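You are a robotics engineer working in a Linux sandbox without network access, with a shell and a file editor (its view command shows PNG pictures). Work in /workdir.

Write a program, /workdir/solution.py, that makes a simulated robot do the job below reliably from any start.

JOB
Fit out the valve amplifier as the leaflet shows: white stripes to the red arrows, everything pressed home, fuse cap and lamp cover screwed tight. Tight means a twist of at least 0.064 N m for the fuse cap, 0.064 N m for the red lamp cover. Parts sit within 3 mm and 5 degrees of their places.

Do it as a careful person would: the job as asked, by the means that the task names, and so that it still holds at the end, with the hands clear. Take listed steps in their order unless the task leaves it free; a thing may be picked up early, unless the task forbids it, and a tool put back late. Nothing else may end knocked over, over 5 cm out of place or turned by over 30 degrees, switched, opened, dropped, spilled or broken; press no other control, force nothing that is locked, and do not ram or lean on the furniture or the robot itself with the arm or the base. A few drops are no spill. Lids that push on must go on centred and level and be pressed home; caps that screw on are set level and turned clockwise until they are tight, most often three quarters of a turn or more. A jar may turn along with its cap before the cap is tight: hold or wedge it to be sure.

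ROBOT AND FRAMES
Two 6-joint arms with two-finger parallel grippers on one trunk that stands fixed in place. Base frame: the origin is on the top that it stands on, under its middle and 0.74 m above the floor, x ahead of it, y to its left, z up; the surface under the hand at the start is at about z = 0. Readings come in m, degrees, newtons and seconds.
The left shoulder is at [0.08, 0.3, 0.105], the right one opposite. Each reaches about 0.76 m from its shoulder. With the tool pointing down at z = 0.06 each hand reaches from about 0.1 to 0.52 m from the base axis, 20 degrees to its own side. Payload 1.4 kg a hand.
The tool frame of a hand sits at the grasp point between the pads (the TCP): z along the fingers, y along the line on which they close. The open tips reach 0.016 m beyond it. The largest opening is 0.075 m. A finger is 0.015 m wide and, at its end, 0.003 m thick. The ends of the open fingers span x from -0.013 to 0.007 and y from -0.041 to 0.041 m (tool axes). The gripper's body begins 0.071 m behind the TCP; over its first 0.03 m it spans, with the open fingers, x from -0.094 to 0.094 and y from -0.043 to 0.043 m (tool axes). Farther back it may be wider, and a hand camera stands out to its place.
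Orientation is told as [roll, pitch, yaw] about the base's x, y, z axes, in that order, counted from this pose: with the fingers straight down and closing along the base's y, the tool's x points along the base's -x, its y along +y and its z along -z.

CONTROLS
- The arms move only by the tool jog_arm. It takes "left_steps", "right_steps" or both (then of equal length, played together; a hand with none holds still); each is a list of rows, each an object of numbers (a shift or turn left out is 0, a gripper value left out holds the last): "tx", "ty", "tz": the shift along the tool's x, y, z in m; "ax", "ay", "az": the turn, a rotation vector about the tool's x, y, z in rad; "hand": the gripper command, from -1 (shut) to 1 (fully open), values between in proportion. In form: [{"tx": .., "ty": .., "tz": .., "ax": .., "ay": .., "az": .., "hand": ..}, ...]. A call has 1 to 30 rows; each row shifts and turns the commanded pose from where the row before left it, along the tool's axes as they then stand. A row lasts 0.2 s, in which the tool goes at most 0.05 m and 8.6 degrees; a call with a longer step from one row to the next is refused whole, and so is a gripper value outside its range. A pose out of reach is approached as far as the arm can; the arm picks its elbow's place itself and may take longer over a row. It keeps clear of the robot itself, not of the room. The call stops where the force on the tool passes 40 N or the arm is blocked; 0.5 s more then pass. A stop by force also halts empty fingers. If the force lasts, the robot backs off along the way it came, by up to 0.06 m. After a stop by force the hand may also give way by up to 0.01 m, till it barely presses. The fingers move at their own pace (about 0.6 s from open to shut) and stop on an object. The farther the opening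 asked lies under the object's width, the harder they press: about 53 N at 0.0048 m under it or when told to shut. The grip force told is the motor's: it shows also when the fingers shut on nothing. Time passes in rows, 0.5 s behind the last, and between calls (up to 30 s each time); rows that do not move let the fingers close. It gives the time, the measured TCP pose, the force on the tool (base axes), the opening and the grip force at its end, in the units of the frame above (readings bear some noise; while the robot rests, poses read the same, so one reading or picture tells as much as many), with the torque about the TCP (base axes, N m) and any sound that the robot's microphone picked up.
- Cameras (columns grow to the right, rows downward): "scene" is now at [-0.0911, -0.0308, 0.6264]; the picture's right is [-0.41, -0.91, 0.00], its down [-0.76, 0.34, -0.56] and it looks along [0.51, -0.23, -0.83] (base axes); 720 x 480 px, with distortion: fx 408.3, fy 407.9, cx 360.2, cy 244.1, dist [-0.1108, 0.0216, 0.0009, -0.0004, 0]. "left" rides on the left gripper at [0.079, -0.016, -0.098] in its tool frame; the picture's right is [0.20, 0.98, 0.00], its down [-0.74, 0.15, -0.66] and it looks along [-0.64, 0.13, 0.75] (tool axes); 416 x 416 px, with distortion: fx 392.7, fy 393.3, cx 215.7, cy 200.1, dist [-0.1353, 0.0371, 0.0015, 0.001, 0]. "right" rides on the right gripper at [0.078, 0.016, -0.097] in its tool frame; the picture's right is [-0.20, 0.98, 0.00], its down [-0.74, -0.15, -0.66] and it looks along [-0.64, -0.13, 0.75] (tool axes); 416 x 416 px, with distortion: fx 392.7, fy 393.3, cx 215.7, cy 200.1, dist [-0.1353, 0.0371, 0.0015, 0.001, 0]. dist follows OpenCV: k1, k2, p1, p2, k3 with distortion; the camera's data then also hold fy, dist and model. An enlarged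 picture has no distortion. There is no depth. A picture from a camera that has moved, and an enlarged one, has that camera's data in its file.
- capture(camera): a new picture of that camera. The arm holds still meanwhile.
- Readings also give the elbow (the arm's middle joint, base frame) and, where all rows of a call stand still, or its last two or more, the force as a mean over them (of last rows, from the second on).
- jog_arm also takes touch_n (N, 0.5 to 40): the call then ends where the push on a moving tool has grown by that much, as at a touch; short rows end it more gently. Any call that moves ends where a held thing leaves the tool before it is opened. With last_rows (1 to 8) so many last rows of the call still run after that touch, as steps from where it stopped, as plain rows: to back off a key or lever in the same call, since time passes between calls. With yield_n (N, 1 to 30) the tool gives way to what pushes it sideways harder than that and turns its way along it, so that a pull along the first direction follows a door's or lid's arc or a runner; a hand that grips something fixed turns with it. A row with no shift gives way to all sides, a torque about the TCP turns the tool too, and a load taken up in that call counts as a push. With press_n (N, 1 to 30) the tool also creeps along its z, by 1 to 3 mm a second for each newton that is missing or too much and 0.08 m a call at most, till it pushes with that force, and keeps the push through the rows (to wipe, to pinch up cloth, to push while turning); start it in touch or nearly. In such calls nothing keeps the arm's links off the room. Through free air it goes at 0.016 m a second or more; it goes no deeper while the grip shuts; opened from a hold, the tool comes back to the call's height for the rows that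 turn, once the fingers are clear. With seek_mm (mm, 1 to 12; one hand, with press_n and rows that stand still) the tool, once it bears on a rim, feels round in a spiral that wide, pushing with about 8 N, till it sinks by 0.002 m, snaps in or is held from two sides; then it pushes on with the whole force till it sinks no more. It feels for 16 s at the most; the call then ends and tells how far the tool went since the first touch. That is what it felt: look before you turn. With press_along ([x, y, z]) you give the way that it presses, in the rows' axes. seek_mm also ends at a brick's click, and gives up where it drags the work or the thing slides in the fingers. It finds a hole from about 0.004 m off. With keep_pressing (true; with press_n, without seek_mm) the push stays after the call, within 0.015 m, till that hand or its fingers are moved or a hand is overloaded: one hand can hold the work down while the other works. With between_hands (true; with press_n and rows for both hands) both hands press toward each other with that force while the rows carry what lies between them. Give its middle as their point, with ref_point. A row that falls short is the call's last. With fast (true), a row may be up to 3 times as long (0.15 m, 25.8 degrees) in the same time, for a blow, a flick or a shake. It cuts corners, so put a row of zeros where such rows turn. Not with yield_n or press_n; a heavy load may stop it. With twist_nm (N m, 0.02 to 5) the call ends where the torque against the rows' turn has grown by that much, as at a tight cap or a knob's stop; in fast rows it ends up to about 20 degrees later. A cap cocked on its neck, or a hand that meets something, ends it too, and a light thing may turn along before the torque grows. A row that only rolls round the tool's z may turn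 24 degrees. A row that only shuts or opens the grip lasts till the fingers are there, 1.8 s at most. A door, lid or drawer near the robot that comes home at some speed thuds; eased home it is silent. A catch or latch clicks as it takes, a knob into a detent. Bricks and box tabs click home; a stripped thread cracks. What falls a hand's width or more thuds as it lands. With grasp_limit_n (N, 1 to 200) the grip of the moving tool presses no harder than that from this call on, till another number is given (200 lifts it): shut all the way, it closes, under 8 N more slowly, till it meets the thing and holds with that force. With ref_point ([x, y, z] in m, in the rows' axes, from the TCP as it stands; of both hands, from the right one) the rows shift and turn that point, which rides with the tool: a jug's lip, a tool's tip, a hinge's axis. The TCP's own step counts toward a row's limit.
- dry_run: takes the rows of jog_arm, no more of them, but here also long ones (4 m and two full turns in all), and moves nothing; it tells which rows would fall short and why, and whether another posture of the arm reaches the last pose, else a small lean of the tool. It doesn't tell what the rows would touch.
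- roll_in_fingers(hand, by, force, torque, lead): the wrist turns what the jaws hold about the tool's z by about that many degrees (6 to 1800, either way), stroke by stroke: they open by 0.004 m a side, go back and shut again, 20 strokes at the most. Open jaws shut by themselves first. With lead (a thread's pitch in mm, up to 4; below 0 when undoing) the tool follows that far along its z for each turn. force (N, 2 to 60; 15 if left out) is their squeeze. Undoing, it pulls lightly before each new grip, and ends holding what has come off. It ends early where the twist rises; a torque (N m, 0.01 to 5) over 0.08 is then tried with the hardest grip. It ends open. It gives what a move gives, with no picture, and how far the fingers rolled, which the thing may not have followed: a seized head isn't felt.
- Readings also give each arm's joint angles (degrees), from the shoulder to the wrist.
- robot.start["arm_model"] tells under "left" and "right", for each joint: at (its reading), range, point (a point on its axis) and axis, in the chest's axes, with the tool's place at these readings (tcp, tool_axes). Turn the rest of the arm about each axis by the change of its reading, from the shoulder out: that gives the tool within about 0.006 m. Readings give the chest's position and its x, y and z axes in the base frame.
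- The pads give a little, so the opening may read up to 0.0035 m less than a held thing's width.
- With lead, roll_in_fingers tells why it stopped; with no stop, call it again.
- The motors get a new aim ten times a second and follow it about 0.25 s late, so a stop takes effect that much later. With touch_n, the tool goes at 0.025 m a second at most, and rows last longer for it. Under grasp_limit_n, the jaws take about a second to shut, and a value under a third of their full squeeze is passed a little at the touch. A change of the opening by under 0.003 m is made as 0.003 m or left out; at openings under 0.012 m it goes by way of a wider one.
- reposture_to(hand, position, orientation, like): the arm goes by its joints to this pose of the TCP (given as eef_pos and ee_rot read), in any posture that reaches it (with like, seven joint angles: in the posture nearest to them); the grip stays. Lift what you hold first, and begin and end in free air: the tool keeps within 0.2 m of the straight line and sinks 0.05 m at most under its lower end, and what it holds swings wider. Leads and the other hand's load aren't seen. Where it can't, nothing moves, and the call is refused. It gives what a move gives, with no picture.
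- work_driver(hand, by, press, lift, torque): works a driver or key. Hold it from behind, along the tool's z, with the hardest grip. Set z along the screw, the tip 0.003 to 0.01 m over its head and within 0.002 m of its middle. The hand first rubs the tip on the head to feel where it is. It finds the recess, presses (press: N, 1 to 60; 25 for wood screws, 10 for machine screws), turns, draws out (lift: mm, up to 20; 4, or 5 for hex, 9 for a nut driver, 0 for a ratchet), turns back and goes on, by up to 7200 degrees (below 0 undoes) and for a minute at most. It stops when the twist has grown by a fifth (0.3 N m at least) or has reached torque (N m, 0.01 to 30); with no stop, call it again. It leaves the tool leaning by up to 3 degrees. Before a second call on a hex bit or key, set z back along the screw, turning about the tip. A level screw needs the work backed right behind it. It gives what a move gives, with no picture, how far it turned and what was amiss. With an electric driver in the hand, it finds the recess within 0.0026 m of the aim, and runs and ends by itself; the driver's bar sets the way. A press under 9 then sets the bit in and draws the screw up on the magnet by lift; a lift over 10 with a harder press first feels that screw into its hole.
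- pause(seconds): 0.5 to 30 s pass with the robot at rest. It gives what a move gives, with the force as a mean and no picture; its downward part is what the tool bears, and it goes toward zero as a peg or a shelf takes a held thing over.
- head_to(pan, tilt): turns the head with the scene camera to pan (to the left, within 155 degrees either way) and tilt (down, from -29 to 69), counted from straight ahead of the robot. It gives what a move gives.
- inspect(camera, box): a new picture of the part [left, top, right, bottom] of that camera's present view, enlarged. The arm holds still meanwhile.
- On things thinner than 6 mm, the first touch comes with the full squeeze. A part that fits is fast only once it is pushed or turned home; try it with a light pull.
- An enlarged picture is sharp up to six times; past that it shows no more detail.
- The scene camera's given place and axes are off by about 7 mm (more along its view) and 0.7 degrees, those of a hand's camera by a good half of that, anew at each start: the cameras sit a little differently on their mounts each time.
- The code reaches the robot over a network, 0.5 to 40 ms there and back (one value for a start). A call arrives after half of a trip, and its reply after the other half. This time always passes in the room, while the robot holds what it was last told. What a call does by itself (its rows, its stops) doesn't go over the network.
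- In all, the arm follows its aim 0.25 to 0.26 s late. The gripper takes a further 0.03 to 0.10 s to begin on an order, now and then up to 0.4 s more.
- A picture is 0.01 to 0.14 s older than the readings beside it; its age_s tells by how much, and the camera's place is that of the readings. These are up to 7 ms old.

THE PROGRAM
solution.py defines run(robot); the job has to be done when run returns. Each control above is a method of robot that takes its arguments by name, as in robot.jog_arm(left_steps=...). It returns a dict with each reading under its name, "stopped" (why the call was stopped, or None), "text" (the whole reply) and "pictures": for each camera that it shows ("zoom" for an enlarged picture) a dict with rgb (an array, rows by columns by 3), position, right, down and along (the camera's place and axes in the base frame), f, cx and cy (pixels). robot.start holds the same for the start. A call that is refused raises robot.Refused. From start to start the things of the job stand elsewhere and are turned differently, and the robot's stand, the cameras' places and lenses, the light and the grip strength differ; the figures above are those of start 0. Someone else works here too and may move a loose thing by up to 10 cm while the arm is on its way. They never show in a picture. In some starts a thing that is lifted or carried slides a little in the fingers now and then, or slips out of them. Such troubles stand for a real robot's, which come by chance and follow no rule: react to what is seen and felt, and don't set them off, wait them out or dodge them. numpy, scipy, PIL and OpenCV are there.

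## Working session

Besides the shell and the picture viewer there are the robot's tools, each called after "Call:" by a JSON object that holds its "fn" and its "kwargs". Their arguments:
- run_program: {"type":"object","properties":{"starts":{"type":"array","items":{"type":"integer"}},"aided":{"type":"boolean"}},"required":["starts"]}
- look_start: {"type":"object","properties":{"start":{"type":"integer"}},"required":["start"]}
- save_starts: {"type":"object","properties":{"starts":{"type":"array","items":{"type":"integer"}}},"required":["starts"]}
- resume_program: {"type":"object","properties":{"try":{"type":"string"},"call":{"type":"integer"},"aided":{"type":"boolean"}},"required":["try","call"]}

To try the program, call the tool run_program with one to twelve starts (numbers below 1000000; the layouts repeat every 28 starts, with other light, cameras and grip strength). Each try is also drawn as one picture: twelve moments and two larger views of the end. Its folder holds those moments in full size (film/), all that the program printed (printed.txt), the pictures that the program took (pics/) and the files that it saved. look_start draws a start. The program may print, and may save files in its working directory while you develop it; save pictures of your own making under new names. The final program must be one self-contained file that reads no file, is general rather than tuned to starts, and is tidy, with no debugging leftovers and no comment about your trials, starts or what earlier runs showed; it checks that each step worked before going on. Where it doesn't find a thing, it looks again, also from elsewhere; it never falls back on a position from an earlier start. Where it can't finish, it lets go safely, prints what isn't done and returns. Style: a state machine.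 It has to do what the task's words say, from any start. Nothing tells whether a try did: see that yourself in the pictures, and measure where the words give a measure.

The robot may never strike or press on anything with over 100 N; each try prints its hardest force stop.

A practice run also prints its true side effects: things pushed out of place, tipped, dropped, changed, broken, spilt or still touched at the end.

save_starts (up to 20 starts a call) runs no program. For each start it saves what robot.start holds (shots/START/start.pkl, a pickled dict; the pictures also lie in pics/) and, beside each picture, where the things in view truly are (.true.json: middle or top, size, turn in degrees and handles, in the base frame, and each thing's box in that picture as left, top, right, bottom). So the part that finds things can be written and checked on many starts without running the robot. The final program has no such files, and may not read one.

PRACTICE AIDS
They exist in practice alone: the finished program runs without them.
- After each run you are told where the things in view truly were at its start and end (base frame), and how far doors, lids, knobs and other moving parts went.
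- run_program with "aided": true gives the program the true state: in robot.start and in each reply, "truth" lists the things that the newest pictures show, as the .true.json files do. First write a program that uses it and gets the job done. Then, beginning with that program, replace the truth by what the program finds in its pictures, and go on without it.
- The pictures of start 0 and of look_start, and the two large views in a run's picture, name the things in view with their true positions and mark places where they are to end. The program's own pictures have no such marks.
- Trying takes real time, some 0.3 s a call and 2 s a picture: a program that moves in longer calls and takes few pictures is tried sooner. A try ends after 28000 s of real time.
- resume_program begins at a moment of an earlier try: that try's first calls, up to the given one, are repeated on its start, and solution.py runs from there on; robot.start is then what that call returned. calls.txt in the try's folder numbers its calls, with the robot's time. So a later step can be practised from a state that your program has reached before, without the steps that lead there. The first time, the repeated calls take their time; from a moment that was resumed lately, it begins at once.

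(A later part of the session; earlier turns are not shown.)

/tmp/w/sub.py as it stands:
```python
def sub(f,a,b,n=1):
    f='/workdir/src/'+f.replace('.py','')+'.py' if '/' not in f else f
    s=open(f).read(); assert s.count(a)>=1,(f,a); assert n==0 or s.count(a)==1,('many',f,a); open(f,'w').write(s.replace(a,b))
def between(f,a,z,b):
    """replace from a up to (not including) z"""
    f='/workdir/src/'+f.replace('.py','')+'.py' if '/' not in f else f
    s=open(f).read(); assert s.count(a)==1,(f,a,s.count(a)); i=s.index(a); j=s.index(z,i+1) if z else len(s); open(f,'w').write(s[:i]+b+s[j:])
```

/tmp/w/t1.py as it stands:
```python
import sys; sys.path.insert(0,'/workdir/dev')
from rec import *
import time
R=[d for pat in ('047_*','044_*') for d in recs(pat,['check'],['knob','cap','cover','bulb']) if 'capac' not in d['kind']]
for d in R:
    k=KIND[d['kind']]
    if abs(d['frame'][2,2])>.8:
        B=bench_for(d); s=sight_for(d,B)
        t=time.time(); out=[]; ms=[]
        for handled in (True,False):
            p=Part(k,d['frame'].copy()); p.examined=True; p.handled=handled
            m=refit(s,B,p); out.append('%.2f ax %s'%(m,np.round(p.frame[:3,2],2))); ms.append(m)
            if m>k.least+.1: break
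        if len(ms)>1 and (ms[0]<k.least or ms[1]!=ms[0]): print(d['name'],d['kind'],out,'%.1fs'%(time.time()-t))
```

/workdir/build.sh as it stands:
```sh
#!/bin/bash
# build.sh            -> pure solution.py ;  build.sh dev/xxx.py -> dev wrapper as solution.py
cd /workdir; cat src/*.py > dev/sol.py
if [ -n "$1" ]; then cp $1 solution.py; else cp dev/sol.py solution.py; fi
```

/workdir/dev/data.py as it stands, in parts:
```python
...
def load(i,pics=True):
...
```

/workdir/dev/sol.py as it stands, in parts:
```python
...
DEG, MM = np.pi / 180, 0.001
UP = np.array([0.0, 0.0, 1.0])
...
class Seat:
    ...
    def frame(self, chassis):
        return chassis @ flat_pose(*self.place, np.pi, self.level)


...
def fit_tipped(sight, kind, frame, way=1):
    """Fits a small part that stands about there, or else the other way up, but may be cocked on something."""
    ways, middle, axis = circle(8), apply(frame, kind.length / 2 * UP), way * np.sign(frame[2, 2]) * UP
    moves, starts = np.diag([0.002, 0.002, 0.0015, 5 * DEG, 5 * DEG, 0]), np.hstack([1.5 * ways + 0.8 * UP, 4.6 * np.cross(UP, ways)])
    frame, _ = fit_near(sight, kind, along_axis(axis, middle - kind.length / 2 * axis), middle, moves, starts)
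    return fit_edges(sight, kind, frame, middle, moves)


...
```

```bash
cd /workdir; ls shots | head -80 | tr '\n' ' '; echo; python3 - <<'EOF'
import json,glob
for s in (11,39,123):
    for f in glob.glob(f'/workdir/shots/{s}/pics/*scene*.true.json')+glob.glob(f'/workdir/shots/{s}/*scene*.true.json'):
        d=json.load(open(f)); d=d if isinstance(d,list) else d.get('things',d)
        for t in d:
            if 'knob' in str(t.get('name')) or 'tray' in str(t.get('name')): print(s,{k:v for k,v in t.items() if k!='box'})
EOF
sed -n 1,20p runs/047_start123/log.txt | cut -c1-600; ls runs | grep -E "start(11|39|67|95)$"
```

```text
0 1 10 11 12 13 14 15 16 17 18 19 2 20 21 22 23 24 25 26 27 3 4 5 6 7 8 9 
11 {'name': 'cream knob', 'centre': [0.184, -0.41, 0.009], 'size': [0.023, 0.023, 0.017], 'yaw': -122.0, 'tilt': 0, 'foot_top_z': [0.0, 0.017]}
11 {'name': 'cream knob', 'centre': [0.551, -0.436, 0.009], 'size': [0.023, 0.023, 0.017], 'yaw': 180.0, 'tilt': 0, 'foot_top_z': [0.0, 0.017]}
  47 prepare cpu 2.0 
  48 check_chassis cpu 0.1 
  56    rack scene n 7 True el 56 d [ 2.8 -1.1] 0.3 cam moved [0.5 0.1 0.7] [ 0.  -0.1 -0. ]
  56 survey cpu 22.7 ['valve shield', 'pilot bulb'] unseen 904
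  82 search cpu 1.4 ['valve shield'] unseen 777
  86    resync off [-0.8  0.5  2.7] moved [-0.9 -2.  -0.6] 0.7s
  86 search cpu 0.5 ['valve shield'] unseen 723
  90 search cpu 0.6 ['valve shield'] unseen 660
  96 search cpu 1.0 ['valve shield'] unseen 603
 101 search cpu 1.1 [] unseen 541
 101 search cpu 0.0 [] unseen 541
 101 choose cpu 2.8 === valve shield at [-123.9 -114.1   18. ] stands 0 may_seat 0 cost 9.2 right
 109    check #1 q 0.79 moved [-0.8 -1.1  0.3] stripe 0 or 1 
 117    resync off [-2.1  4.2  2.6] moved [-0.1  0.2  0. ] 0.7s
 117    check #2 q 0.98 moved [ 0.1 -0.1  0. ] stripe 0 or 1 
 117    level 1.0 -> [ 0.   0.  -0.4]
 117 approach cpu 6.1 
 123    take w 33.1 miss [ 0.2 -1.7 -0.8] F [-1.1  0.5  0.7] toolz [ 17.2 -40.9 -89.6] lean 115
 124    inhand #3 q 0.89 reg 0 stripe 0 d [-0.4 -0.2  0.8] [0.3 0.7 0. ] foot [-137.5  -68.2   46.6] 
 124 grasp cpu 0.4 
016_start11
040_start39
```

```bash
cd /tmp/w; grep -n "0\.8" /workdir/src/{50_parts,60_vision,65_edges,70_plan}.py | grep -E "\[2\]|2, 2\]|\.\.\., 2\]" | cut -c1-200; sed -n 1,30p /workdir/src/50_parts.py | cut -c1-170
```

```text
/workdir/src/50_parts.py:94:    return along_axis(axis, foot, (-1, 0, 0) if abs(axis[2]) > 0.8 else np.cross(UP, axis))
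/workdir/src/50_parts.py:127:        return abs(self.frame[2, 2]) > 0.8
/workdir/src/60_vision.py:175:    if abs(axis[2]) > 0.8:
/workdir/src/60_vision.py:230:    upright, lying = axes[..., 2] > 0.8, abs(axes[..., 2]) <= 0.8
/workdir/src/65_edges.py:171:        start, stands = along_axis(axis, foot), abs(axis[2]) > 0.8
/workdir/src/70_plan.py:342:            if abs(rest.frame[2, 2]) < 0.8 and (abs(tip) < 30 * DEG or self.part.kind.length < 0.05):


# ----------------------------------------------------------------------------
# The parts and the bench
# ----------------------------------------------------------------------------

@dataclass(eq=False)
class Kind:
    """A sort of part, round about its z, with the foot at z = 0. The tables are in mm.

    body:     (height, radius) along its outside
    look:     (height, radius, colour) along the surface that shows, each colour for the stretch up to there
    mark:     colour and height of the patch by which it is spotted
    holds:    the heights at which it can be pinched
    stripe:   the heights between which its white stripe lies
    """

    name: str
    count: int
    body: list
    look: list
    mark: tuple
    holds: tuple
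    stripe: tuple = None

    def __post_init__(self):
        self.heights, self.radii = np.array(self.body).T * MM
        self.length, self.radius = self.heights[-1], self.radii.max()
        self.least = 0.42 if self.stripe else 0.5 if self.length > 0.05 else 0.55
```

```bash
cd /tmp/w; sed -n 84,98p /workdir/src/50_parts.py | cut -c1-170; cat > e2.py <<'EOF'
from sub import *
sub('50_parts','abs(axis[2]) > 0.8 else','abs(axis[2]) > STANDING else')
sub('50_parts','return abs(self.frame[2, 2]) > 0.8','return abs(self.frame[2, 2]) > STANDING')
sub('60_vision','    if abs(axis[2]) > 0.8:','    if abs(axis[2]) > STANDING:')
sub('60_vision','axes[..., 2] > 0.8, abs(axes[..., 2]) <= 0.8','axes[..., 2] > STANDING, abs(axes[..., 2]) <= STANDING')
sub('65_edges','abs(axis[2]) > 0.8','abs(axis[2]) > STANDING')
sub('70_plan','abs(rest.frame[2, 2]) < 0.8','abs(rest.frame[2, 2]) < STANDING')
sub('50_parts','''# ----------------------------------------------------------------------------

@dataclass(eq=False)
class Kind:''','''# ----------------------------------------------------------------------------

STANDING = np.cos(53 * DEG)


@dataclass(eq=False)
class Kind:''')
sub('65_edges','''    moves, starts = np.diag([0.002, 0.002, 0.0015, 5 * DEG, 5 * DEG, 0]), np.hstack([1.5 * ways + 0.8 * UP, 4.6 * np.cross(UP, ways)])
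''','''    moves = np.diag([0.002, 0.002, 0.0015, 5 * DEG, 5 * DEG, 0])
    starts = np.vstack([np.hstack([1.5 * ways + 0.8 * UP, 4.6 * np.cross(UP, ways)]), np.hstack([0 * ways + 2 * UP, 8.5 * np.cross(UP, ways)])])
''')
EOF
python3 e2.py; cd /workdir; cat src/*.py > dev/sol.py; python3 /tmp/w/t1.py
```

```text
LAMP_POST = Kind("lamp holder", 1, [(0, 9.5), (12, 6.5)],
                 [(0, 9.5, None), (6, 9.5, "steel"), (6, 6.5, "steel"), (12, 6.5, "steel"), (12, 0, "steel")], None, ())
SOCKET = Kind("valve socket", 8, [(0, 15.8), (3.5, 15.8)], [], None, ())
SHAFT = Kind("knob shaft", 4, [(0, 5.5), (13, 3)], [], None, ())

STRIPE_ANGLES = np.arange(180) * 2 * DEG


def resting_frame(foot, axis):
    """A frame for a part that has just been found: the raised stripe of a lying valve is mostly to one side."""
    return along_axis(axis, foot, (-1, 0, 0) if abs(axis[2]) > 0.8 else np.cross(UP, axis))


@dataclass(eq=False)
class Part:
047_123#005 cream knob ['0.37 ax [-0.  0. -1.]', '0.77 ax [-0.1  0.7  0.7]'] 1.5s
047_123#198 cream knob ['0.46 ax [ 0.  0. -1.]', '0.70 ax [-0.1  0.7  0.7]'] 1.4s
047_123#199 cream knob ['0.37 ax [ 0.  0. -1.]', '0.90 ax [-0.1  0.7  0.7]'] 1.4s
047_123#200 cream knob ['0.36 ax [ 0.  0. -1.]', '0.36 ax [ 0.  0. -1.]'] 1.5s
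047_123#201 cream knob ['0.49 ax [ 0.  0. -1.]', '0.73 ax [-0.1  0.7  0.7]'] 1.5s
047_123#202 cream knob ['0.35 ax [ 0.  0. -1.]', '0.90 ax [-0.1  0.7  0.7]'] 1.4s
047_123#203 cream knob ['0.47 ax [ 0.  0. -1.]', '0.47 ax [ 0.  0. -1.]'] 1.4s
047_123#204 cream knob ['0.25 ax [ 0.  0. -1.]', '0.84 ax [-0.1  0.7  0.7]'] 1.5s
047_123#205 cream knob ['0.48 ax [ 0. -0. -1.]', '0.75 ax [-0.1  0.7  0.7]'] 1.4s
047_123#206 cream knob ['0.40 ax [-0. -0. -1.]', '0.91 ax [-0.1  0.7  0.7]'] 1.4s
047_123#210 cream knob ['0.31 ax [ 0.   0.6 -0.8]', '0.31 ax [ 0.   0.6 -0.8]'] 3.1s
047_134#002 cream knob ['0.10 ax [ 0. -0.  1.]', '0.10 ax [ 0. -0.  1.]'] 0.6s
047_134#235 cream knob ['0.11 ax [ 0. -0.  1.]', '0.11 ax [ 0. -0.  1.]'] 0.3s
044_100#146 pilot bulb ['0.28 ax [-0. -0.  1.]', '0.28 ax [-0. -0.  1.]'] 2.0s
044_100#178 pilot bulb ['0.34 ax [ 0. -0.  1.]', '0.34 ax [ 0. -0.  1.]'] 1.6s
044_107#330 fuse cap ['0.01 ax [0. 0. 1.]', '0.01 ax [0. 0. 1.]'] 0.6s
044_107#331 fuse cap ['0.03 ax [0. 0. 1.]', '0.03 ax [0. 0. 1.]'] 0.5s
```

```bash
cd /workdir/runs; for s in 127 133; do grep -B12 -A14 "TROUBLE in set_down" 047_start$s/log.txt | cut -c1-230; echo; done; for s in 116 117; do grep -B5 -A6 "no free route" 047_start$s/log.txt | cut -c1-200; echo; done
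```

```text
1426    check #169 q 0.84 moved [ 2.4 -2.2  0.9] stripe 0 or 1 
1428    check #170 q 0.90 moved [ 0.   0.4 -0.2] stripe 0 or 1 
1428    level -1.1 -> [-0.   0.   0.4]
1428 approach cpu 0.6 
1432    take w 16.8 miss [-0.9  0.3 -0.1] F [-0.1  0.2  1.3] toolz [-53.4  20.1 -82.1] lean 60
1433    inhand #171 q 0.88 reg 0 stripe 1 d [ 0.2 -0.2  0.6] [0.6 0.5 0. ] foot [-233.  -303.2   38. ] 
1433 grasp cpu 0.3 
1438 carry cpu 0.4 -> stand [-66.  -45.   55.5] toolz [ 86.8   0.1 -49.7]
1438    inhand #172 q 0.88 reg 0 stripe 1 d [-0.4  0.7 -0.9] [ 0.3 -0.1 -0. ] foot [-66.6 -44.3  75.3] 
1442    ! jog_arm right hand out of reach, approached as far as the arm can: row 2 (row 2: the arm would meet the robot's body; short by 0.007 m and 0.0 degrees)
1442      rows [[48, -60, 161, 29, 130, 29]]
1442    RESYNC REFUSED
1442 TROUBLE in set_down : a pose is out of the right arm's reach
1443    GET CLEAR [9.3] -> [36.8]
1445 recover cpu 0.0 
1445 search cpu 0.0 [] unseen 379
1445 choose cpu 0.0 
1448 check_chassis cpu 0.1 
1448 choose cpu 1.0 === red lamp cover at [-66. -45.  68.] stands 1 may_seat 1 cost 0.5 right
1453    check #173 q 0.75 moved [-1.6 -0.2  0.1] stripe 0 or 1 
1456    check #174 q 0.83 moved [ 1.1  0.7 -0.6] stripe 0 or 1 
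1456    level -0.5 -> [-0.  -0.   0.2]
1456 approach cpu 0.7 
1460    take w 16.1 miss [-1.2 -0.6 -1. ] F [ 0.6 -0.6  1. ] toolz [  7.3  12.9 -98.9] lean 8
1461    inhand #175 q 0.81 reg 16 stripe 1 d [ 0.6 -0.6 -0. ] [-0.6 -0.6  0. ] foot [-70.2 -47.7  86.4] 
1461 grasp cpu 0.2 
1465 carry cpu 0.2 -> SEAT [ -63.7 -148.    66. ] toolz [  9.3  -7.8 -99.3]

1587    check #187 q 0.64 moved [-0.6  0.9 -1.2] stripe 0 or 1 
1589    check #188 q 0.92 moved [-0.8 -0.1 -1.2] stripe 0 or 1 
1589    level -2.3 -> [-0.   0.   0.9]
1589 approach cpu 0.6 
1593    take w 15.6 miss [-1.6  0.   0.5] F [-1.   0.2  1.3] toolz [-49.  -27.7 -82.7] lean 60
1594    inhand #189 q 0.91 reg 0 stripe 0 d [-0.  -0.5  0.1] [ 0.3 -0.2 -0. ] foot [-193.4 -395.4   36.3] 
1594 grasp cpu 0.2 
1599 carry cpu 0.5 -> stand [-66.  -45.   55.5] toolz [ 87.   -0.2 -49.4]
1599    inhand #190 q 0.89 reg 0 stripe 0 d [ 0.3 -0.4 -0.6] [-0.5 -0.2  0. ] foot [-65.4 -45.8  77.4] 
1603    ! jog_arm right hand out of reach, approached as far as the arm can: row 2 (row 2: the arm would meet the robot's body; short by 0.007 m and 0.0 degrees)
1603      rows [[55, -58, 159, 35, 135, 36]]
1603    RESYNC REFUSED
1603 TROUBLE in set_down : a pose is out of the right arm's reach
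1605    GET CLEAR [6.8] -> [35.4]
1607 recover cpu 0.0 
1607 search cpu 0.0 [] unseen 396
1607 choose cpu 1.1 === red lamp cover at [-66. -45.  68.] stands 1 may_seat 1 cost 0.6 right
1611    check #191 q 0.91 moved [-1.9  0.5  0.3] stripe 0 or 1 
1614    check #192 q 0.87 moved [ 0.4 -0.5 -0.6] stripe 0 or 1 
1614    level -0.3 -> [-0.  -0.   0.1]
1614 approach cpu 0.8 
1618    take w 15.2 miss [ 0.4 -0.6  0.5] F [2.1 0.4 1.4] toolz [ -0.2 -14.8 -98.9] lean 8
1619    inhand #193 q 0.80 reg 0 stripe 0 d [ 0.   0.  -0.3] [0.2 0.4 0. ] foot [-66.4 -40.8  88. ] 
1619 grasp cpu 0.2 
1623 carry cpu 0.3 -> SEAT [ -63.7 -148.    66. ] toolz [  9.2 -10.  -99.1]
1623    inhand #194 q 0.74 reg 0 stripe 0 d [-0.5 -0.2 -0.6] [0.1 0.9 0. ] foot [ -64.6 -148.2  100.6] 
1623    holder [ -64.1 -147.8   55.5] d [-0.4  0.2  0. ]

 564 set_down cpu 1.1 
 564 choose cpu 0.8 === blue capacitor at [-74.7 258.5  49. ] stands 1 may_seat 1 cost 2.2 left
 572    rack left n 4 True el 25 d [ 0.8 -1.1] -0.1 cam moved [ 0.4 -0.1  0.2] [-0.  -0.1  0. ]
 572    check #67 q 0.65 moved [0.4 0.7 0.6] stripe 1 or 1 
 572    level 0.6 -> [ 0.  -0.  -0.2]
 574 TROUBLE in approach : no free route
 574 recover cpu 0.0 
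 574 search cpu 0.0 [] unseen 271
 574 choose cpu 0.8 === blue capacitor at [-73.7 258.3  49.3] stands 1 may_seat 1 cost 2.2 left
 580    check #68 q 0.69 moved [-0.3  0.3  0.1] stripe 1 or 1 
 586    rack left n 4 True el 26 d [0.5 0.1] 0.3 cam moved [ 0.4 -0.3  0.4] [-0.  -0.1 -0. ]
 586    check #69 q 0.68 moved [-0.8  0.   0.3] stripe 1 or 1 

 292    hover miss [-1.3  1.3 -2. ]
 298    push 4.0 foot [-74.9 258.    9.4] F [ 3.  -2.1 -0.3]
 298    slide [-0.9  0.4  0. ] -> True foot [-74.1 257.5   8.4] aim [-73.2 256.2   8. ]
 301 set_down cpu 0.5 
 301 choose cpu 0.5 === tall valve at [-73.2 256.2  58. ] stands 1 may_seat 1 cost 1.0 right
 304 TROUBLE in approach : no free route
 304 recover cpu 0.0 
 304 search cpu 0.0 [] unseen 392
 304 choose cpu 0.5 === tall valve at [-73.2 256.2  58. ] stands 1 may_seat 1 cost 2.3 left
 309    check #27 q 0.59 moved [-2.2  2.2  0.3] stripe 0 or 1 
 314    rack right n 2 True el 33 d [-0.1  0.3] -0.7 cam moved [-0.   0.4  0.4] [ 0.1 -0.   0. ]
 314    check #28 q 0.52 moved [ 1.5 -1.3 -0.6] stripe 1 or 1 
```

```bash
cd /workdir; cp -r src bak/src_0010; ./build.sh dev/w_all.py; cat dev/w_all.py; python3 -c "import ast;ast.parse(open('dev/sol.py').read())"; df -h /workdir | tail -1
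```

```text
import sys; sys.path.insert(0,'/workdir/dev')
from wrap import *
SUB={}
def run(robot):
    n=int(os.getcwd().split('start')[-1])
    sol.MOST_SETBACKS=12 if n in SUB else 25; LIMIT[0]=900 if n in SUB else 3300
    go(harness(robot,steps=SUB.get(n)))
/dev/vda        252G   14G   68G  17% /
```

Call:
{"fn": "run_program", "kwargs": {"starts": [141,142,146,147,148,150,152,154,156,157,158,159]}}

```text
start 141: the program ran to its end; ended at 2160 s after 1695 calls; force stops 0; side effects: none; picture: runs/048_start141/film.png
truly, at the start (base frame, m): white fuse middle [0.268, -0.538, 0.024], turned -90.0 degrees; tall valve middle [0.533, 0.03, 0.015], turned -57.0 degrees; tall valve middle [0.157, 0.087, 0.015], turned -118.0 degrees; rectifier valve middle [0.512, -0.041, 0.018], turned -169.0 degrees; blue capacitor middle [0.347, 0.122, 0.017], turned 86.0 degrees; blue capacitor middle [0.483, -0.178, 0.017], turned -32.0 degrees; short valve middle [0.171, -0.176, 0.014], turned 6.0 degrees; short valve middle [0.122, -0.045, 0.014], turned 176.0 degrees; short valve middle [0.055, -0.114, 0.014], turned -87.0 degrees; valve shield middle [0.58, -0.596, 0.017], turned -179.0 degrees; valve shield middle [0.419, -0.601, 0.026], turned -160.0 degrees; valve shield middle [0.484, -0.266, 0.018], turned 77.0 degrees; fuse cap middle [0.606, -0.634, 0.009], turned 49.0 degrees; red lamp cover middle [0.325, -0.543, 0.016], turned 108.0 degrees; cream knob middle [0.144, -0.321, 0.009], turned 171.0 degrees; cream knob middle [0.329, -0.702, 0.009], turned 132.0 degrees
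truly, at the end (base frame, m): tall valve middle [0.403, -0.244, 0.095], turned -90.0 degrees; tall valve middle [0.403, -0.182, 0.095], turned -91.0 degrees; rectifier valve middle [0.403, -0.31, 0.1], turned -90.0 degrees; blue capacitor middle [0.339, -0.402, 0.086], turned -93.0 degrees; blue capacitor middle [0.339, -0.34, 0.086], turned -89.0 degrees; short valve middle [0.339, -0.204, 0.083], turned -89.0 degrees; short valve middle [0.339, -0.142, 0.083], turned -92.0 degrees; short valve middle [0.339, -0.266, 0.083], turned -89.0 degrees; valve shield middle [0.339, -0.266, 0.09], turned 144.0 degrees; valve shield middle [0.339, -0.204, 0.09], turned 136.0 degrees; valve shield middle [0.339, -0.142, 0.09], turned -170.0 degrees; fuse cap middle [0.277, -0.364, 0.084], turned 110.0 degrees; red lamp cover middle [0.277, -0.426, 0.076], turned 53.0 degrees; cream knob middle [0.277, -0.284, 0.068], turned -54.0 degrees; cream knob middle [0.277, -0.232, 0.068], turned -167.0 degrees; cream knob middle [0.277, -0.128, 0.068], turned -170.0 degrees
grasp: the right arm has stopped: stopped in row 3 (right hand): the held thing left the tool; the commanded pose is now the measured one
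approach: the short valve does not show from above the hold

start 142: the program ran to its end; ended at 1806 s after 1441 calls; force stops 0; side effects: none; picture: runs/048_start142/film.png
truly, at the start (base frame, m): pilot bulb middle [0.397, -0.225, 0.021], turned 85.0 degrees; tall valve middle [0.161, 0.404, 0.015], turned 171.0 degrees; tall valve middle [0.391, 0.329, 0.058], turned -90.0 degrees; rectifier valve middle [0.204, 0.466, 0.017], turned 93.0 degrees; blue capacitor middle [0.514, 0.323, 0.017], turned -17.0 degrees; blue capacitor middle [0.47, 0.249, 0.017], turned 152.0 degrees; short valve middle [0.206, 0.201, 0.014], turned -166.0 degrees; short valve middle [0.136, 0.022, 0.014], turned 166.0 degrees; short valve middle [0.573, 0.398, 0.014], turned 95.0 degrees; valve shield middle [0.549, -0.231, 0.018], turned -41.0 degrees; valve shield middle [0.472, -0.112, 0.018], turned -27.0 degrees; valve shield middle [0.049, -0.149, 0.018], turned 138.0 degrees; fuse cap middle [0.145, -0.227, 0.009], turned 176.0 degrees; red lamp cover middle [0.281, -0.217, 0.016], turned 15.0 degrees; cream knob middle [0.439, -0.354, 0.009], turned -171.0 degrees; cream knob middle [0.176, -0.145, 0.009], turned 11.0 degrees
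truly, at the end (base frame, m): tall valve middle [0.403, 0.106, 0.095], turned -89.0 degrees; tall valve middle [0.403, 0.168, 0.095], turned -90.0 degrees; rectifier valve middle [0.403, 0.04, 0.1], turned -90.0 degrees; blue capacitor middle [0.339, 0.01, 0.086], turned -88.0 degrees; blue capacitor middle [0.339, -0.052, 0.086], turned -91.0 degrees; short valve middle [0.339, 0.208, 0.083], turned -91.0 degrees; short valve middle [0.339, 0.146, 0.083], turned -89.0 degrees; short valve middle [0.339, 0.084, 0.083], turned -90.0 degrees; valve shield middle [0.339, 0.208, 0.09], turned 133.0 degrees; valve shield middle [0.339, 0.146, 0.09], turned 102.0 degrees; valve shield middle [0.339, 0.084, 0.09], turned 7.0 degrees; fuse cap middle [0.277, -0.014, 0.084], turned -151.0 degrees; red lamp cover middle [0.277, -0.076, 0.076], turned 161.0 degrees; cream knob middle [0.277, 0.118, 0.068], turned -51.0 degrees; cream knob middle [0.277, 0.222, 0.068], turned -93.0 degrees; cream knob middle [0.277, 0.17, 0.068], turned 52.0 degrees
set_down: a pose is out of the left arm's reach
approach: the fuse cap does not show from above the hold
approach: no fuse cap shows where it was expected

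start 146: the program ran to its end; ended at 2216 s after 1755 calls; force stops 0; side effects: none; picture: runs/048_start146/film.png
truly, at the start (base frame, m): white fuse middle [0.268, -0.538, 0.024], turned -90.0 degrees; pilot bulb middle [0.434, -0.58, 0.021], turned -157.0 degrees; tall valve middle [0.161, -0.134, 0.015], turned -167.0 degrees; tall valve middle [0.385, -0.032, 0.058], turned -91.0 degrees; rectifier valve middle [0.386, 0.03, 0.063], turned -91.0 degrees; blue capacitor middle [0.483, -0.253, 0.017], turned -47.0 degrees; blue capacitor middle [0.13, -0.017, 0.017], turned -107.0 degrees; short valve middle [0.551, 0.014, 0.014], turned -53.0 degrees; short valve middle [0.134, -0.232, 0.014], turned -10.0 degrees; short valve middle [0.211, -0.229, 0.014], turned 105.0 degrees; valve shield middle [0.395, -0.675, 0.021], turned -139.0 degrees; valve shield middle [0.157, -0.481, 0.018], turned 146.0 degrees; valve shield middle [0.536, -0.576, 0.018], turned -63.0 degrees; fuse cap middle [0.483, -0.529, 0.017], turned 174.0 degrees; cream knob middle [0.388, -0.565, 0.017], turned -76.0 degrees; cream knob middle [0.071, -0.488, 0.009], turned -134.0 degrees
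truly, at the end (base frame, m): tall valve middle [0.403, -0.244, 0.095], turned -90.0 degrees; tall valve middle [0.403, -0.182, 0.095], turned -91.0 degrees; rectifier valve middle [0.403, -0.31, 0.1], turned -91.0 degrees; blue capacitor middle [0.339, -0.34, 0.086], turned -88.0 degrees; blue capacitor middle [0.339, -0.402, 0.086], turned -90.0 degrees; short valve middle [0.339, -0.142, 0.083], turned -91.0 degrees; short valve middle [0.339, -0.204, 0.083], turned -89.0 degrees; valve shield middle [0.339, -0.204, 0.09], turned 45.0 degrees; valve shield middle [0.339, -0.142, 0.09], turned 165.0 degrees; valve shield middle [0.339, -0.266, 0.09], turned -15.0 degrees; fuse cap middle [0.277, -0.364, 0.084], turned 91.0 degrees; red lamp cover middle [0.277, -0.426, 0.076], turned 128.0 degrees; cream knob middle [0.277, -0.232, 0.068], turned 112.0 degrees; cream knob middle [0.277, -0.128, 0.068], turned 4.0 degrees; cream knob middle [0.277, -0.284, 0.068], turned 49.0 degrees; cream knob middle [0.277, -0.18, 0.068], turned -68.0 degrees
approach: no free route
approach: the cream knob does not show from above the hold
carry: the right arm has stopped: stopped in row 9 (right hand): the held thing left the tool; the commanded pose is now the measured one
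carry: the right arm has stopped: stopped in row 1 (right hand): the held thing left the tool; the commanded pose is now the measured one
look_again: the fuse cap does not show in its seat
approach: the fuse cap does not show from above the hold
approach: the fuse cap does not show from above the hold
approach: the fuse cap does not show from above the hold
approach: no fuse cap shows where it was expected
carry: the right arm has stopped: stopped in row 6 (right hand): the held thing left the tool; the commanded pose is now the measured one

start 147: the program ran to its end; ended at 1580 s after 1251 calls; force stops 0; side effects: none; picture: runs/048_start147/film.png
truly, at the start (base frame, m): white fuse middle [0.268, -0.538, 0.024], turned -90.0 degrees; pilot bulb middle [0.273, -0.69, 0.013], turned 91.0 degrees; tall valve middle [0.329, 0.041, 0.058], turned -90.0 degrees; tall valve middle [0.179, -0.14, 0.015], turned -85.0 degrees; rectifier valve middle [0.391, 0.041, 0.063], turned -90.0 degrees; blue capacitor middle [0.485, -0.263, 0.017], turned -18.0 degrees; blue capacitor middle [0.593, 0.037, 0.017], turned 170.0 degrees; short valve middle [0.169, -0.384, 0.014], turned -121.0 degrees; short valve middle [0.1, -0.017, 0.014], turned -105.0 degrees; short valve middle [0.157, 0.112, 0.014], turned -153.0 degrees; valve shield middle [0.634, -0.62, 0.018], turned -87.0 degrees; valve shield middle [0.482, -0.7, 0.018], turned 22.0 degrees; valve shield middle [0.132, -0.484, 0.018], turned -10.0 degrees; red lamp cover middle [0.436, -0.531, 0.017], turned 97.0 degrees; cream knob middle [0.487, -0.376, 0.009], turned 0.0 degrees; cream knob middle [0.172, -0.686, 0.009], turned 101.0 degrees
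truly, at the end (base frame, m): pilot bulb middle [0.277, -0.426, 0.07], turned 120.0 degrees; tall valve middle [0.403, -0.182, 0.095], turned -90.0 degrees; tall valve middle [0.403, -0.244, 0.095], turned -90.0 degrees; rectifier valve middle [0.403, -0.31, 0.1], turned -89.0 degrees; blue capacitor middle [0.339, -0.402, 0.086], turned -90.0 degrees; blue capacitor middle [0.339, -0.34, 0.086], turned -89.0 degrees; short valve middle [0.339, -0.142, 0.083], turned -92.0 degrees; valve shield middle [0.339, -0.266, 0.09], turned -62.0 degrees; valve shield middle [0.339, -0.142, 0.09], turned -60.0 degrees; valve shield middle [0.339, -0.204, 0.09], turned -89.0 degrees; fuse cap middle [0.277, -0.364, 0.084], turned 176.0 degrees; red lamp cover middle [0.277, -0.426, 0.076], turned 177.0 degrees; cream knob middle [0.277, -0.18, 0.068], turned 15.0 degrees; cream knob middle [0.277, -0.284, 0.068], turned -152.0 degrees; cream knob middle [0.277, -0.128, 0.068], turned -111.0 degrees; cream knob middle [0.277, -0.232, 0.068], turned -116.0 degrees

start 148: the program ran to its end; ended at 1807 s after 1427 calls; force stops 0; side effects: none; picture: runs/048_start148/film.png
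truly, at the start (base frame, m): white fuse middle [0.268, -0.238, 0.024], turned -90.0 degrees; pilot bulb middle [0.083, -0.062, 0.013], turned -139.0 degrees; tall valve middle [0.125, 0.168, 0.015], turned 83.0 degrees; tall valve middle [0.149, 0.279, 0.015], turned -173.0 degrees; rectifier valve middle [0.632, 0.317, 0.017], turned -150.0 degrees; blue capacitor middle [0.53, 0.303, 0.017], turned 2.0 degrees; short valve middle [0.135, 0.072, 0.014], turned -31.0 degrees; short valve middle [0.207, 0.035, 0.014], turned -65.0 degrees; short valve middle [0.335, 0.295, 0.046], turned -91.0 degrees; valve shield middle [0.469, -0.326, 0.025], turned -47.0 degrees; valve shield middle [0.316, -0.245, 0.026], turned -144.0 degrees; valve shield middle [0.614, -0.277, 0.018], turned 136.0 degrees; fuse cap middle [0.125, -0.181, 0.009], turned -10.0 degrees; red lamp cover middle [0.285, -0.383, 0.009], turned -55.0 degrees; cream knob middle [0.152, -0.282, 0.009], turned 39.0 degrees; cream knob middle [0.229, -0.403, 0.009], turned 152.0 degrees
truly, at the end (base frame, m): tall valve middle [0.403, 0.118, 0.095], turned -89.0 degrees; tall valve middle [0.403, 0.056, 0.095], turned -90.0 degrees; rectifier valve middle [0.403, -0.01, 0.1], turned -90.0 degrees; blue capacitor middle [0.339, -0.102, 0.086], turned -89.0 degrees; blue capacitor middle [0.339, -0.04, 0.086], turned -90.0 degrees; short valve middle [0.339, 0.034, 0.083], turned -90.0 degrees; short valve middle [0.339, 0.096, 0.083], turned -88.0 degrees; short valve middle [0.339, 0.158, 0.083], turned -88.0 degrees; valve shield middle [0.339, 0.034, 0.09], turned 105.0 degrees; valve shield middle [0.339, 0.158, 0.09], turned 134.0 degrees; valve shield middle [0.339, 0.096, 0.09], turned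 46.0 degrees; fuse cap middle [0.277, -0.064, 0.084], turned -9.0 degrees; red lamp cover middle [0.277, -0.126, 0.076], turned 84.0 degrees; cream knob middle [0.277, 0.016, 0.068], turned -156.0 degrees; cream knob middle [0.277, 0.12, 0.068], turned -69.0 degrees; cream knob middle [0.277, 0.172, 0.068], turned -129.0 degrees
grasp: the left arm has stopped: stopped in row 3 (left hand): the held thing left the tool; the commanded pose is now the measured one
confirm: the stripe of the rectifier valve is off the arrow

start 150: the program ran to its end; ended at 2027 s after 1586 calls; force stops 0; side effects: none; picture: runs/048_start150/film.png
truly, at the start (base frame, m): pilot bulb middle [0.205, -0.373, 0.013], turned 98.0 degrees; tall valve middle [0.158, 0.014, 0.015], turned -9.0 degrees; tall valve middle [0.48, 0.018, 0.016], turned 146.0 degrees; rectifier valve middle [0.607, 0.117, 0.017], turned 91.0 degrees; blue capacitor middle [0.484, -0.101, 0.017], turned 179.0 degrees; blue capacitor middle [0.591, 0.197, 0.017], turned 160.0 degrees; short valve middle [0.199, -0.179, 0.014], turned 154.0 degrees; short valve middle [0.092, -0.114, 0.014], turned 87.0 degrees; short valve middle [0.163, 0.133, 0.014], turned -72.0 degrees; valve shield middle [0.159, -0.49, 0.018], turned 165.0 degrees; valve shield middle [0.479, -0.25, 0.018], turned -119.0 degrees; valve shield middle [0.419, -0.511, 0.026], turned -63.0 degrees; fuse cap middle [0.55, -0.443, 0.009], turned -65.0 degrees; red lamp cover middle [0.177, -0.3, 0.009], turned 88.0 degrees; cream knob middle [0.596, -0.49, 0.009], turned -113.0 degrees; cream knob middle [0.365, -0.619, 0.009], turned 82.0 degrees
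truly, at the end (base frame, m): white fuse middle [0.277, -0.264, 0.073], turned -45.0 degrees; tall valve middle [0.403, -0.144, 0.095], turned -90.0 degrees; tall valve middle [0.403, -0.082, 0.095], turned -91.0 degrees; rectifier valve middle [0.403, -0.21, 0.1], turned -90.0 degrees; blue capacitor middle [0.339, -0.24, 0.086], turned -90.0 degrees; blue capacitor middle [0.339, -0.302, 0.086], turned -89.0 degrees; short valve middle [0.339, -0.166, 0.083], turned -91.0 degrees; short valve middle [0.339, -0.104, 0.083], turned -91.0 degrees; short valve middle [0.339, -0.042, 0.083], turned -91.0 degrees; valve shield middle [0.339, -0.104, 0.09], turned 15.0 degrees; valve shield middle [0.339, -0.042, 0.09], turned -163.0 degrees; valve shield middle [0.339, -0.166, 0.09], turned -172.0 degrees; fuse cap middle [0.277, -0.264, 0.084], turned 41.0 degrees; red lamp cover middle [0.277, -0.326, 0.076], turned 99.0 degrees; cream knob middle [0.277, -0.184, 0.068], turned -159.0 degrees; cream knob middle [0.277, -0.132, 0.068], turned -70.0 degrees
approach: the red lamp cover does not show from above the hold

start 152: the program ran to its end; ended at 1786 s after 1451 calls; force stops 0; side effects: none; picture: runs/048_start152/film.png
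truly, at the start (base frame, m): white fuse middle [0.268, -0.338, 0.024], turned -90.0 degrees; pilot bulb middle [0.112, -0.088, 0.013], turned -76.0 degrees; tall valve middle [0.272, 0.299, 0.015], turned 99.0 degrees; tall valve middle [0.471, 0.009, 0.015], turned 176.0 degrees; rectifier valve middle [0.159, 0.008, 0.017], turned 20.0 degrees; blue capacitor middle [0.41, 0.298, 0.017], turned 93.0 degrees; blue capacitor middle [0.453, 0.241, 0.049], turned -90.0 degrees; short valve middle [0.532, 0.254, 0.014], turned -50.0 degrees; short valve middle [0.154, 0.243, 0.014], turned -133.0 degrees; short valve middle [0.329, 0.179, 0.046], turned -90.0 degrees; valve shield middle [0.586, -0.387, 0.018], turned -172.0 degrees; valve shield middle [0.468, -0.509, 0.018], turned -105.0 degrees; fuse cap middle [0.326, -0.345, 0.017], turned -152.0 degrees; red lamp cover middle [0.191, -0.228, 0.009], turned -95.0 degrees; cream knob middle [0.124, -0.167, 0.009], turned -97.0 degrees; cream knob middle [0.146, -0.321, 0.009], turned 127.0 degrees
truly, at the end (base frame, m): tall valve middle [0.403, -0.044, 0.095], turned -89.0 degrees; tall valve middle [0.403, 0.018, 0.095], turned -89.0 degrees; rectifier valve middle [0.403, -0.11, 0.1], turned -89.0 degrees; blue capacitor middle [0.339, -0.202, 0.086], turned -90.0 degrees; blue capacitor middle [0.339, -0.14, 0.086], turned -90.0 degrees; short valve middle [0.339, -0.004, 0.083], turned -88.0 degrees; short valve middle [0.339, -0.066, 0.083], turned -90.0 degrees; short valve middle [0.339, 0.058, 0.083], turned -90.0 degrees; valve shield middle [0.339, -0.004, 0.09], turned -48.0 degrees; valve shield middle [0.339, -0.066, 0.09], turned 8.0 degrees; valve shield middle [0.339, 0.058, 0.09],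 turned 165.0 degrees; fuse cap middle [0.277, -0.164, 0.084], turned 178.0 degrees; red lamp cover middle [0.277, -0.226, 0.076], turned 39.0 degrees; cream knob middle [0.277, -0.032, 0.068], turned 174.0 degrees; cream knob middle [0.277, 0.072, 0.068], turned 22.0 degrees; cream knob middle [0.277, -0.084, 0.068], turned -42.0 degrees
set_down: a pose is out of the left arm's reach

start 154: the program ran to its end; ended at 1748 s after 1412 calls; force stops 0; side effects: none; picture: runs/048_start154/film.png
truly, at the start (base frame, m): white fuse middle [0.248, -0.422, 0.024], turned -89.0 degrees; pilot bulb middle [0.375, -0.592, 0.013], turned 37.0 degrees; tall valve middle [0.18, 0.047, 0.015], turned -145.0 degrees; tall valve middle [0.391, 0.079, 0.058], turned -90.0 degrees; rectifier valve middle [0.552, 0.113, 0.017], turned -33.0 degrees; blue capacitor middle [0.173, -0.063, 0.017], turned -152.0 degrees; blue capacitor middle [0.519, 0.252, 0.017], turned 102.0 degrees; short valve middle [0.169, -0.129, 0.014], turned -163.0 degrees; short valve middle [0.173, 0.18, 0.014], turned 1.0 degrees; short valve middle [0.277, 0.211, 0.014], turned -3.0 degrees; valve shield middle [0.147, -0.481, 0.018], turned -40.0 degrees; valve shield middle [0.125, -0.6, 0.018], turned 144.0 degrees; valve shield middle [0.595, -0.595, 0.018], turned -157.0 degrees; fuse cap middle [0.182, -0.348, 0.009], turned 81.0 degrees; red lamp cover middle [0.457, -0.497, 0.016], turned 91.0 degrees; cream knob middle [0.192, -0.231, 0.009], turned 100.0 degrees
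truly, at the end (base frame, m): white fuse middle [0.248, -0.422, 0.024], turned -89.0 degrees; pilot bulb middle [0.375, -0.592, 0.013], turned 37.0 degrees; tall valve middle [0.403, -0.144, 0.095], turned -90.0 degrees; tall valve middle [0.403, -0.082, 0.095], turned -90.0 degrees; rectifier valve middle [0.403, -0.21, 0.1], turned -90.0 degrees; blue capacitor middle [0.339, -0.24, 0.086], turned -89.0 degrees; blue capacitor middle [0.339, -0.302, 0.086], turned -89.0 degrees; short valve middle [0.339, -0.042, 0.083], turned -89.0 degrees; short valve middle [0.339, -0.104, 0.083], turned -90.0 degrees; short valve middle [0.339, -0.166, 0.083], turned -91.0 degrees; valve shield middle [0.339, -0.042, 0.09], turned -72.0 degrees; valve shield middle [0.339, -0.104, 0.09], turned 135.0 degrees; valve shield middle [0.701, -0.673, 0.017], turned -89.0 degrees; fuse cap middle [0.182, -0.348, 0.009], turned 81.0 degrees; red lamp cover middle [0.457, -0.497, 0.016], turned 91.0 degrees; cream knob middle [0.192, -0.231, 0.009], turned 100.0 degrees
grasp: a pose is out of the left arm's reach
carry: the left arm has stopped: stopped in row 7 (left hand): the held thing left the tool; the commanded pose is now the measured one
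grasp: the left arm has stopped: stopped in row 3 (left hand): the held thing left the tool; the commanded pose is now the measured one
approach: the valve shield does not show from above the hold
approach: no valve shield shows where it was expected
grasp: the fingers did not close on the valve shield
approach: there is no hold on the valve shield
grasp: the hand is held up on its way
make_room: no valve shield shows where it was expected
Not done: step 5, a valve shield.
Not done: step 6, a white fuse.
Not done: step 6, a pilot bulb.
Not done: step 7, a fuse cap.
Not done: step 7, a red lamp cover.
Not done: step 8, a cream knob.
Not done: step 8, a cream knob.
Not done: step 8, a cream knob.
Not done: step 8, a cream knob.

start 156: the program ran to its end; ended at 1802 s after 1408 calls; force stops 0; side effects: none; picture: runs/048_start156/film.png
truly, at the start (base frame, m): tall valve middle [0.258, 0.095, 0.015], turned -77.0 degrees; tall valve middle [0.166, 0.029, 0.015], turned 4.0 degrees; rectifier valve middle [0.589, 0.057, 0.017], turned 72.0 degrees; blue capacitor middle [0.21, -0.213, 0.017], turned 8.0 degrees; blue capacitor middle [0.549, -0.038, 0.017], turned -89.0 degrees; short valve middle [0.475, -0.206, 0.014], turned 174.0 degrees; short valve middle [0.138, 0.084, 0.038], turned 103.0 degrees; short valve middle [0.11, -0.158, 0.014], turned 35.0 degrees; valve shield middle [0.415, -0.509, 0.025], turned 157.0 degrees; valve shield middle [0.429, -0.755, 0.018], turned 91.0 degrees; valve shield middle [0.216, -0.708, 0.018], turned 0.0 degrees; fuse cap middle [0.255, -0.574, 0.017], turned 43.0 degrees; cream knob middle [0.218, -0.356, 0.009], turned 65.0 degrees; cream knob middle [0.146, -0.652, 0.009], turned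 63.0 degrees; cream knob middle [0.562, -0.555, 0.009], turned -174.0 degrees; cream knob middle [0.16, -0.535, 0.009], turned 123.0 degrees
truly, at the end (base frame, m): tall valve middle [0.403, -0.244, 0.095], turned -92.0 degrees; tall valve middle [0.403, -0.182, 0.095], turned -90.0 degrees; rectifier valve middle [0.403, -0.31, 0.1], turned -91.0 degrees; blue capacitor middle [0.339, -0.402, 0.086], turned -90.0 degrees; blue capacitor middle [0.339, -0.34, 0.086], turned -90.0 degrees; short valve middle [0.339, -0.204, 0.083], turned -89.0 degrees; short valve middle [0.339, -0.142, 0.083], turned -90.0 degrees; short valve middle [0.339, -0.266, 0.083], turned -89.0 degrees; valve shield middle [0.339, -0.204, 0.09], turned -60.0 degrees; valve shield middle [0.339, -0.266, 0.09], turned 105.0 degrees; valve shield middle [0.339, -0.142, 0.09], turned -75.0 degrees; fuse cap middle [0.277, -0.364, 0.084], turned 27.0 degrees; red lamp cover middle [0.277, -0.426, 0.076], turned -52.0 degrees; cream knob middle [0.277, -0.232, 0.068], turned -54.0 degrees; cream knob middle [0.277, -0.18, 0.068], turned -145.0 degrees; cream knob middle [0.277, -0.284, 0.068], turned -98.0 degrees

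start 157: the program ran to its end; ended at 1980 s after 1593 calls; force stops 0; side effects: none; picture: runs/048_start157/film.png
truly, at the start (base frame, m): white fuse middle [0.268, -0.438, 0.024], turned -90.0 degrees; pilot bulb middle [0.359, -0.638, 0.013], turned -62.0 degrees; tall valve middle [0.132, 0.066, 0.015], turned 175.0 degrees; tall valve middle [0.197, -0.001, 0.015], turned -124.0 degrees; rectifier valve middle [0.582, 0.157, 0.017], turned 37.0 degrees; blue capacitor middle [0.483, -0.026, 0.017], turned 92.0 degrees; blue capacitor middle [0.312, 0.216, 0.017], turned 77.0 degrees; short valve middle [0.077, 0.104, 0.014], turned 9.0 degrees; short valve middle [0.219, -0.096, 0.014], turned -42.0 degrees; short valve middle [0.143, -0.223, 0.014], turned -123.0 degrees; valve shield middle [0.421, -0.631, 0.018], turned 67.0 degrees; valve shield middle [0.5, -0.588, 0.018], turned 92.0 degrees; valve shield middle [0.631, -0.477, 0.018], turned 49.0 degrees; fuse cap middle [0.375, -0.499, 0.017], turned -45.0 degrees; red lamp cover middle [0.484, -0.291, 0.009], turned -54.0 degrees; cream knob middle [0.319, -0.56, 0.009], turned -68.0 degrees
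truly, at the end (base frame, m): tall valve middle [0.403, -0.082, 0.095], turned -91.0 degrees; tall valve middle [0.403, -0.144, 0.095], turned -91.0 degrees; rectifier valve middle [0.403, -0.21, 0.1], turned -90.0 degrees; blue capacitor middle [0.339, -0.302, 0.086], turned -90.0 degrees; blue capacitor middle [0.339, -0.24, 0.086], turned -89.0 degrees; short valve middle [0.339, -0.042, 0.083], turned -91.0 degrees; short valve middle [0.339, -0.166, 0.083], turned -91.0 degrees; short valve middle [0.339, -0.104, 0.083], turned -90.0 degrees; valve shield middle [0.339, -0.104, 0.09], turned -105.0 degrees; valve shield middle [0.339, -0.042, 0.09], turned -60.0 degrees; valve shield middle [0.339, -0.166, 0.09], turned -106.0 degrees; fuse cap middle [0.277, -0.264, 0.084], turned 60.0 degrees; red lamp cover middle [0.277, -0.326, 0.076], turned -158.0 degrees; cream knob middle [0.277, -0.132, 0.068], turned 126.0 degrees; cream knob middle [0.277, -0.08, 0.068], turned 2.0 degrees; cream knob middle [0.277, -0.184, 0.068], turned 167.0 degrees
grasp: what the fingers hold does not look like the blue capacitor
grasp: the left arm has stopped: stopped in row 3 (left hand): the held thing left the tool; the commanded pose is now the measured one
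grasp: a pose is out of the right arm's reach
insert: a pose is out of the right arm's reach
set_down: a pose is out of the right arm's reach
approach: no cream knob shows where it was expected

start 158: the program ran to its end; ended at 2040 s after 1638 calls; force stops 0; side effects: none; picture: runs/048_start158/film.png
truly, at the start (base frame, m): white fuse middle [0.231, -0.524, 0.024], turned -92.0 degrees; tall valve middle [0.478, -0.088, 0.015], turned 139.0 degrees; tall valve middle [0.489, -0.195, 0.015], turned -31.0 degrees; rectifier valve middle [0.127, -0.012, 0.017], turned 65.0 degrees; blue capacitor middle [0.163, -0.163, 0.017], turned -151.0 degrees; blue capacitor middle [0.282, 0.109, 0.017], turned -140.0 degrees; short valve middle [0.19, -0.348, 0.014], turned -94.0 degrees; short valve middle [0.267, 0.041, 0.046], turned -90.0 degrees; short valve middle [0.193, 0.103, 0.014], turned -113.0 degrees; valve shield middle [0.154, -0.429, 0.018], turned -64.0 degrees; valve shield middle [0.5, -0.741, 0.018], turned -74.0 degrees; valve shield middle [0.348, -0.547, 0.026], turned 177.0 degrees; fuse cap middle [0.517, -0.53, 0.009], turned -34.0 degrees; red lamp cover middle [0.32, -0.654, 0.008], turned -75.0 degrees; cream knob middle [0.602, -0.54, 0.009], turned -127.0 degrees; cream knob middle [0.464, -0.584, 0.01], turned 73.0 degrees
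truly, at the end (base frame, m): tall valve middle [0.403, -0.244, 0.095], turned -90.0 degrees; tall valve middle [0.403, -0.182, 0.095], turned -90.0 degrees; rectifier valve middle [0.403, -0.31, 0.1], turned -88.0 degrees; blue capacitor middle [0.339, -0.34, 0.086], turned -89.0 degrees; blue capacitor middle [0.339, -0.402, 0.086], turned -91.0 degrees; short valve middle [0.339, -0.266, 0.083], turned -89.0 degrees; short valve middle [0.339, -0.142, 0.083], turned -92.0 degrees; short valve middle [0.339, -0.204, 0.083], turned -89.0 degrees; valve shield middle [0.339, -0.142, 0.09], turned 55.0 degrees; valve shield middle [0.339, -0.266, 0.09], turned 83.0 degrees; valve shield middle [0.339, -0.204, 0.09], turned 11.0 degrees; fuse cap middle [0.277, -0.364, 0.084], turned 71.0 degrees; red lamp cover middle [0.277, -0.426, 0.076], turned -36.0 degrees; cream knob middle [0.277, -0.128, 0.068], turned 53.0 degrees; cream knob middle [0.277, -0.232, 0.068], turned -66.0 degrees; cream knob middle [0.277, -0.284, 0.068], turned 82.0 degrees
set_down: what the fingers hold does not look like the blue capacitor
set_down: what the fingers hold does not look like the blue capacitor
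carry: there is no place for the blue capacitor as it was held
approach: no blue capacitor shows where it was expected
carry: there is no place for the short valve as it was held

start 159: the program ran to its end; ended at 1822 s after 1456 calls; force stops 0; side effects: none; picture: runs/048_start159/film.png
truly, at the start (base frame, m): white fuse middle [0.236, -0.234, 0.024], turned -91.0 degrees; pilot bulb middle [0.41, -0.279, 0.021], turned 46.0 degrees; tall valve middle [0.163, 0.158, 0.015], turned -85.0 degrees; tall valve middle [0.484, 0.154, 0.015], turned 10.0 degrees; rectifier valve middle [0.302, 0.394, 0.017], turned -64.0 degrees; blue capacitor middle [0.548, 0.381, 0.017], turned -166.0 degrees; blue capacitor middle [0.158, 0.411, 0.017], turned -159.0 degrees; short valve middle [0.203, 0.038, 0.014], turned -177.0 degrees; short valve middle [0.267, 0.341, 0.046], turned -90.0 degrees; short valve middle [0.151, 0.28, 0.014], turned -164.0 degrees; valve shield middle [0.255, -0.399, 0.018], turned -149.0 degrees; valve shield middle [0.605, -0.275, 0.018], turned 105.0 degrees; valve shield middle [0.164, -0.192, 0.018], turned 58.0 degrees; fuse cap middle [0.528, -0.371, 0.009], turned 9.0 degrees; red lamp cover middle [0.196, -0.068, 0.009], turned -134.0 degrees; cream knob middle [0.164, -0.123, 0.009], turned -147.0 degrees
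truly, at the end (base frame, m): tall valve middle [0.403, 0.118, 0.095], turned -89.0 degrees; tall valve middle [0.403, 0.056, 0.095], turned -91.0 degrees; rectifier valve middle [0.403, -0.01, 0.1], turned -90.0 degrees; blue capacitor middle [0.339, -0.102, 0.086], turned -92.0 degrees; blue capacitor middle [0.339, -0.04, 0.086], turned -89.0 degrees; short valve middle [0.339, 0.096, 0.083], turned -89.0 degrees; short valve middle [0.339, 0.158, 0.083], turned -90.0 degrees; short valve middle [0.339, 0.034, 0.083], turned -89.0 degrees; valve shield middle [0.339, 0.034, 0.09], turned -67.0 degrees; valve shield middle [0.339, 0.158, 0.09], turned 57.0 degrees; valve shield middle [0.339, 0.096, 0.09], turned 128.0 degrees; fuse cap middle [0.277, -0.064, 0.084], turned 53.0 degrees; red lamp cover middle [0.277, -0.126, 0.076], turned 92.0 degrees; cream knob middle [0.277, 0.12, 0.068], turned 150.0 degrees; cream knob middle [0.277, 0.016, 0.068], turned 140.0 degrees; cream knob middle [0.277, 0.068, 0.068], turned -147.0 degrees
grasp: the hand is held up on its way
approach: the rectifier valve does not show from above the hold
approach: no blue capacitor shows where it was expected
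set_down: a pose is out of the left arm's reach
```

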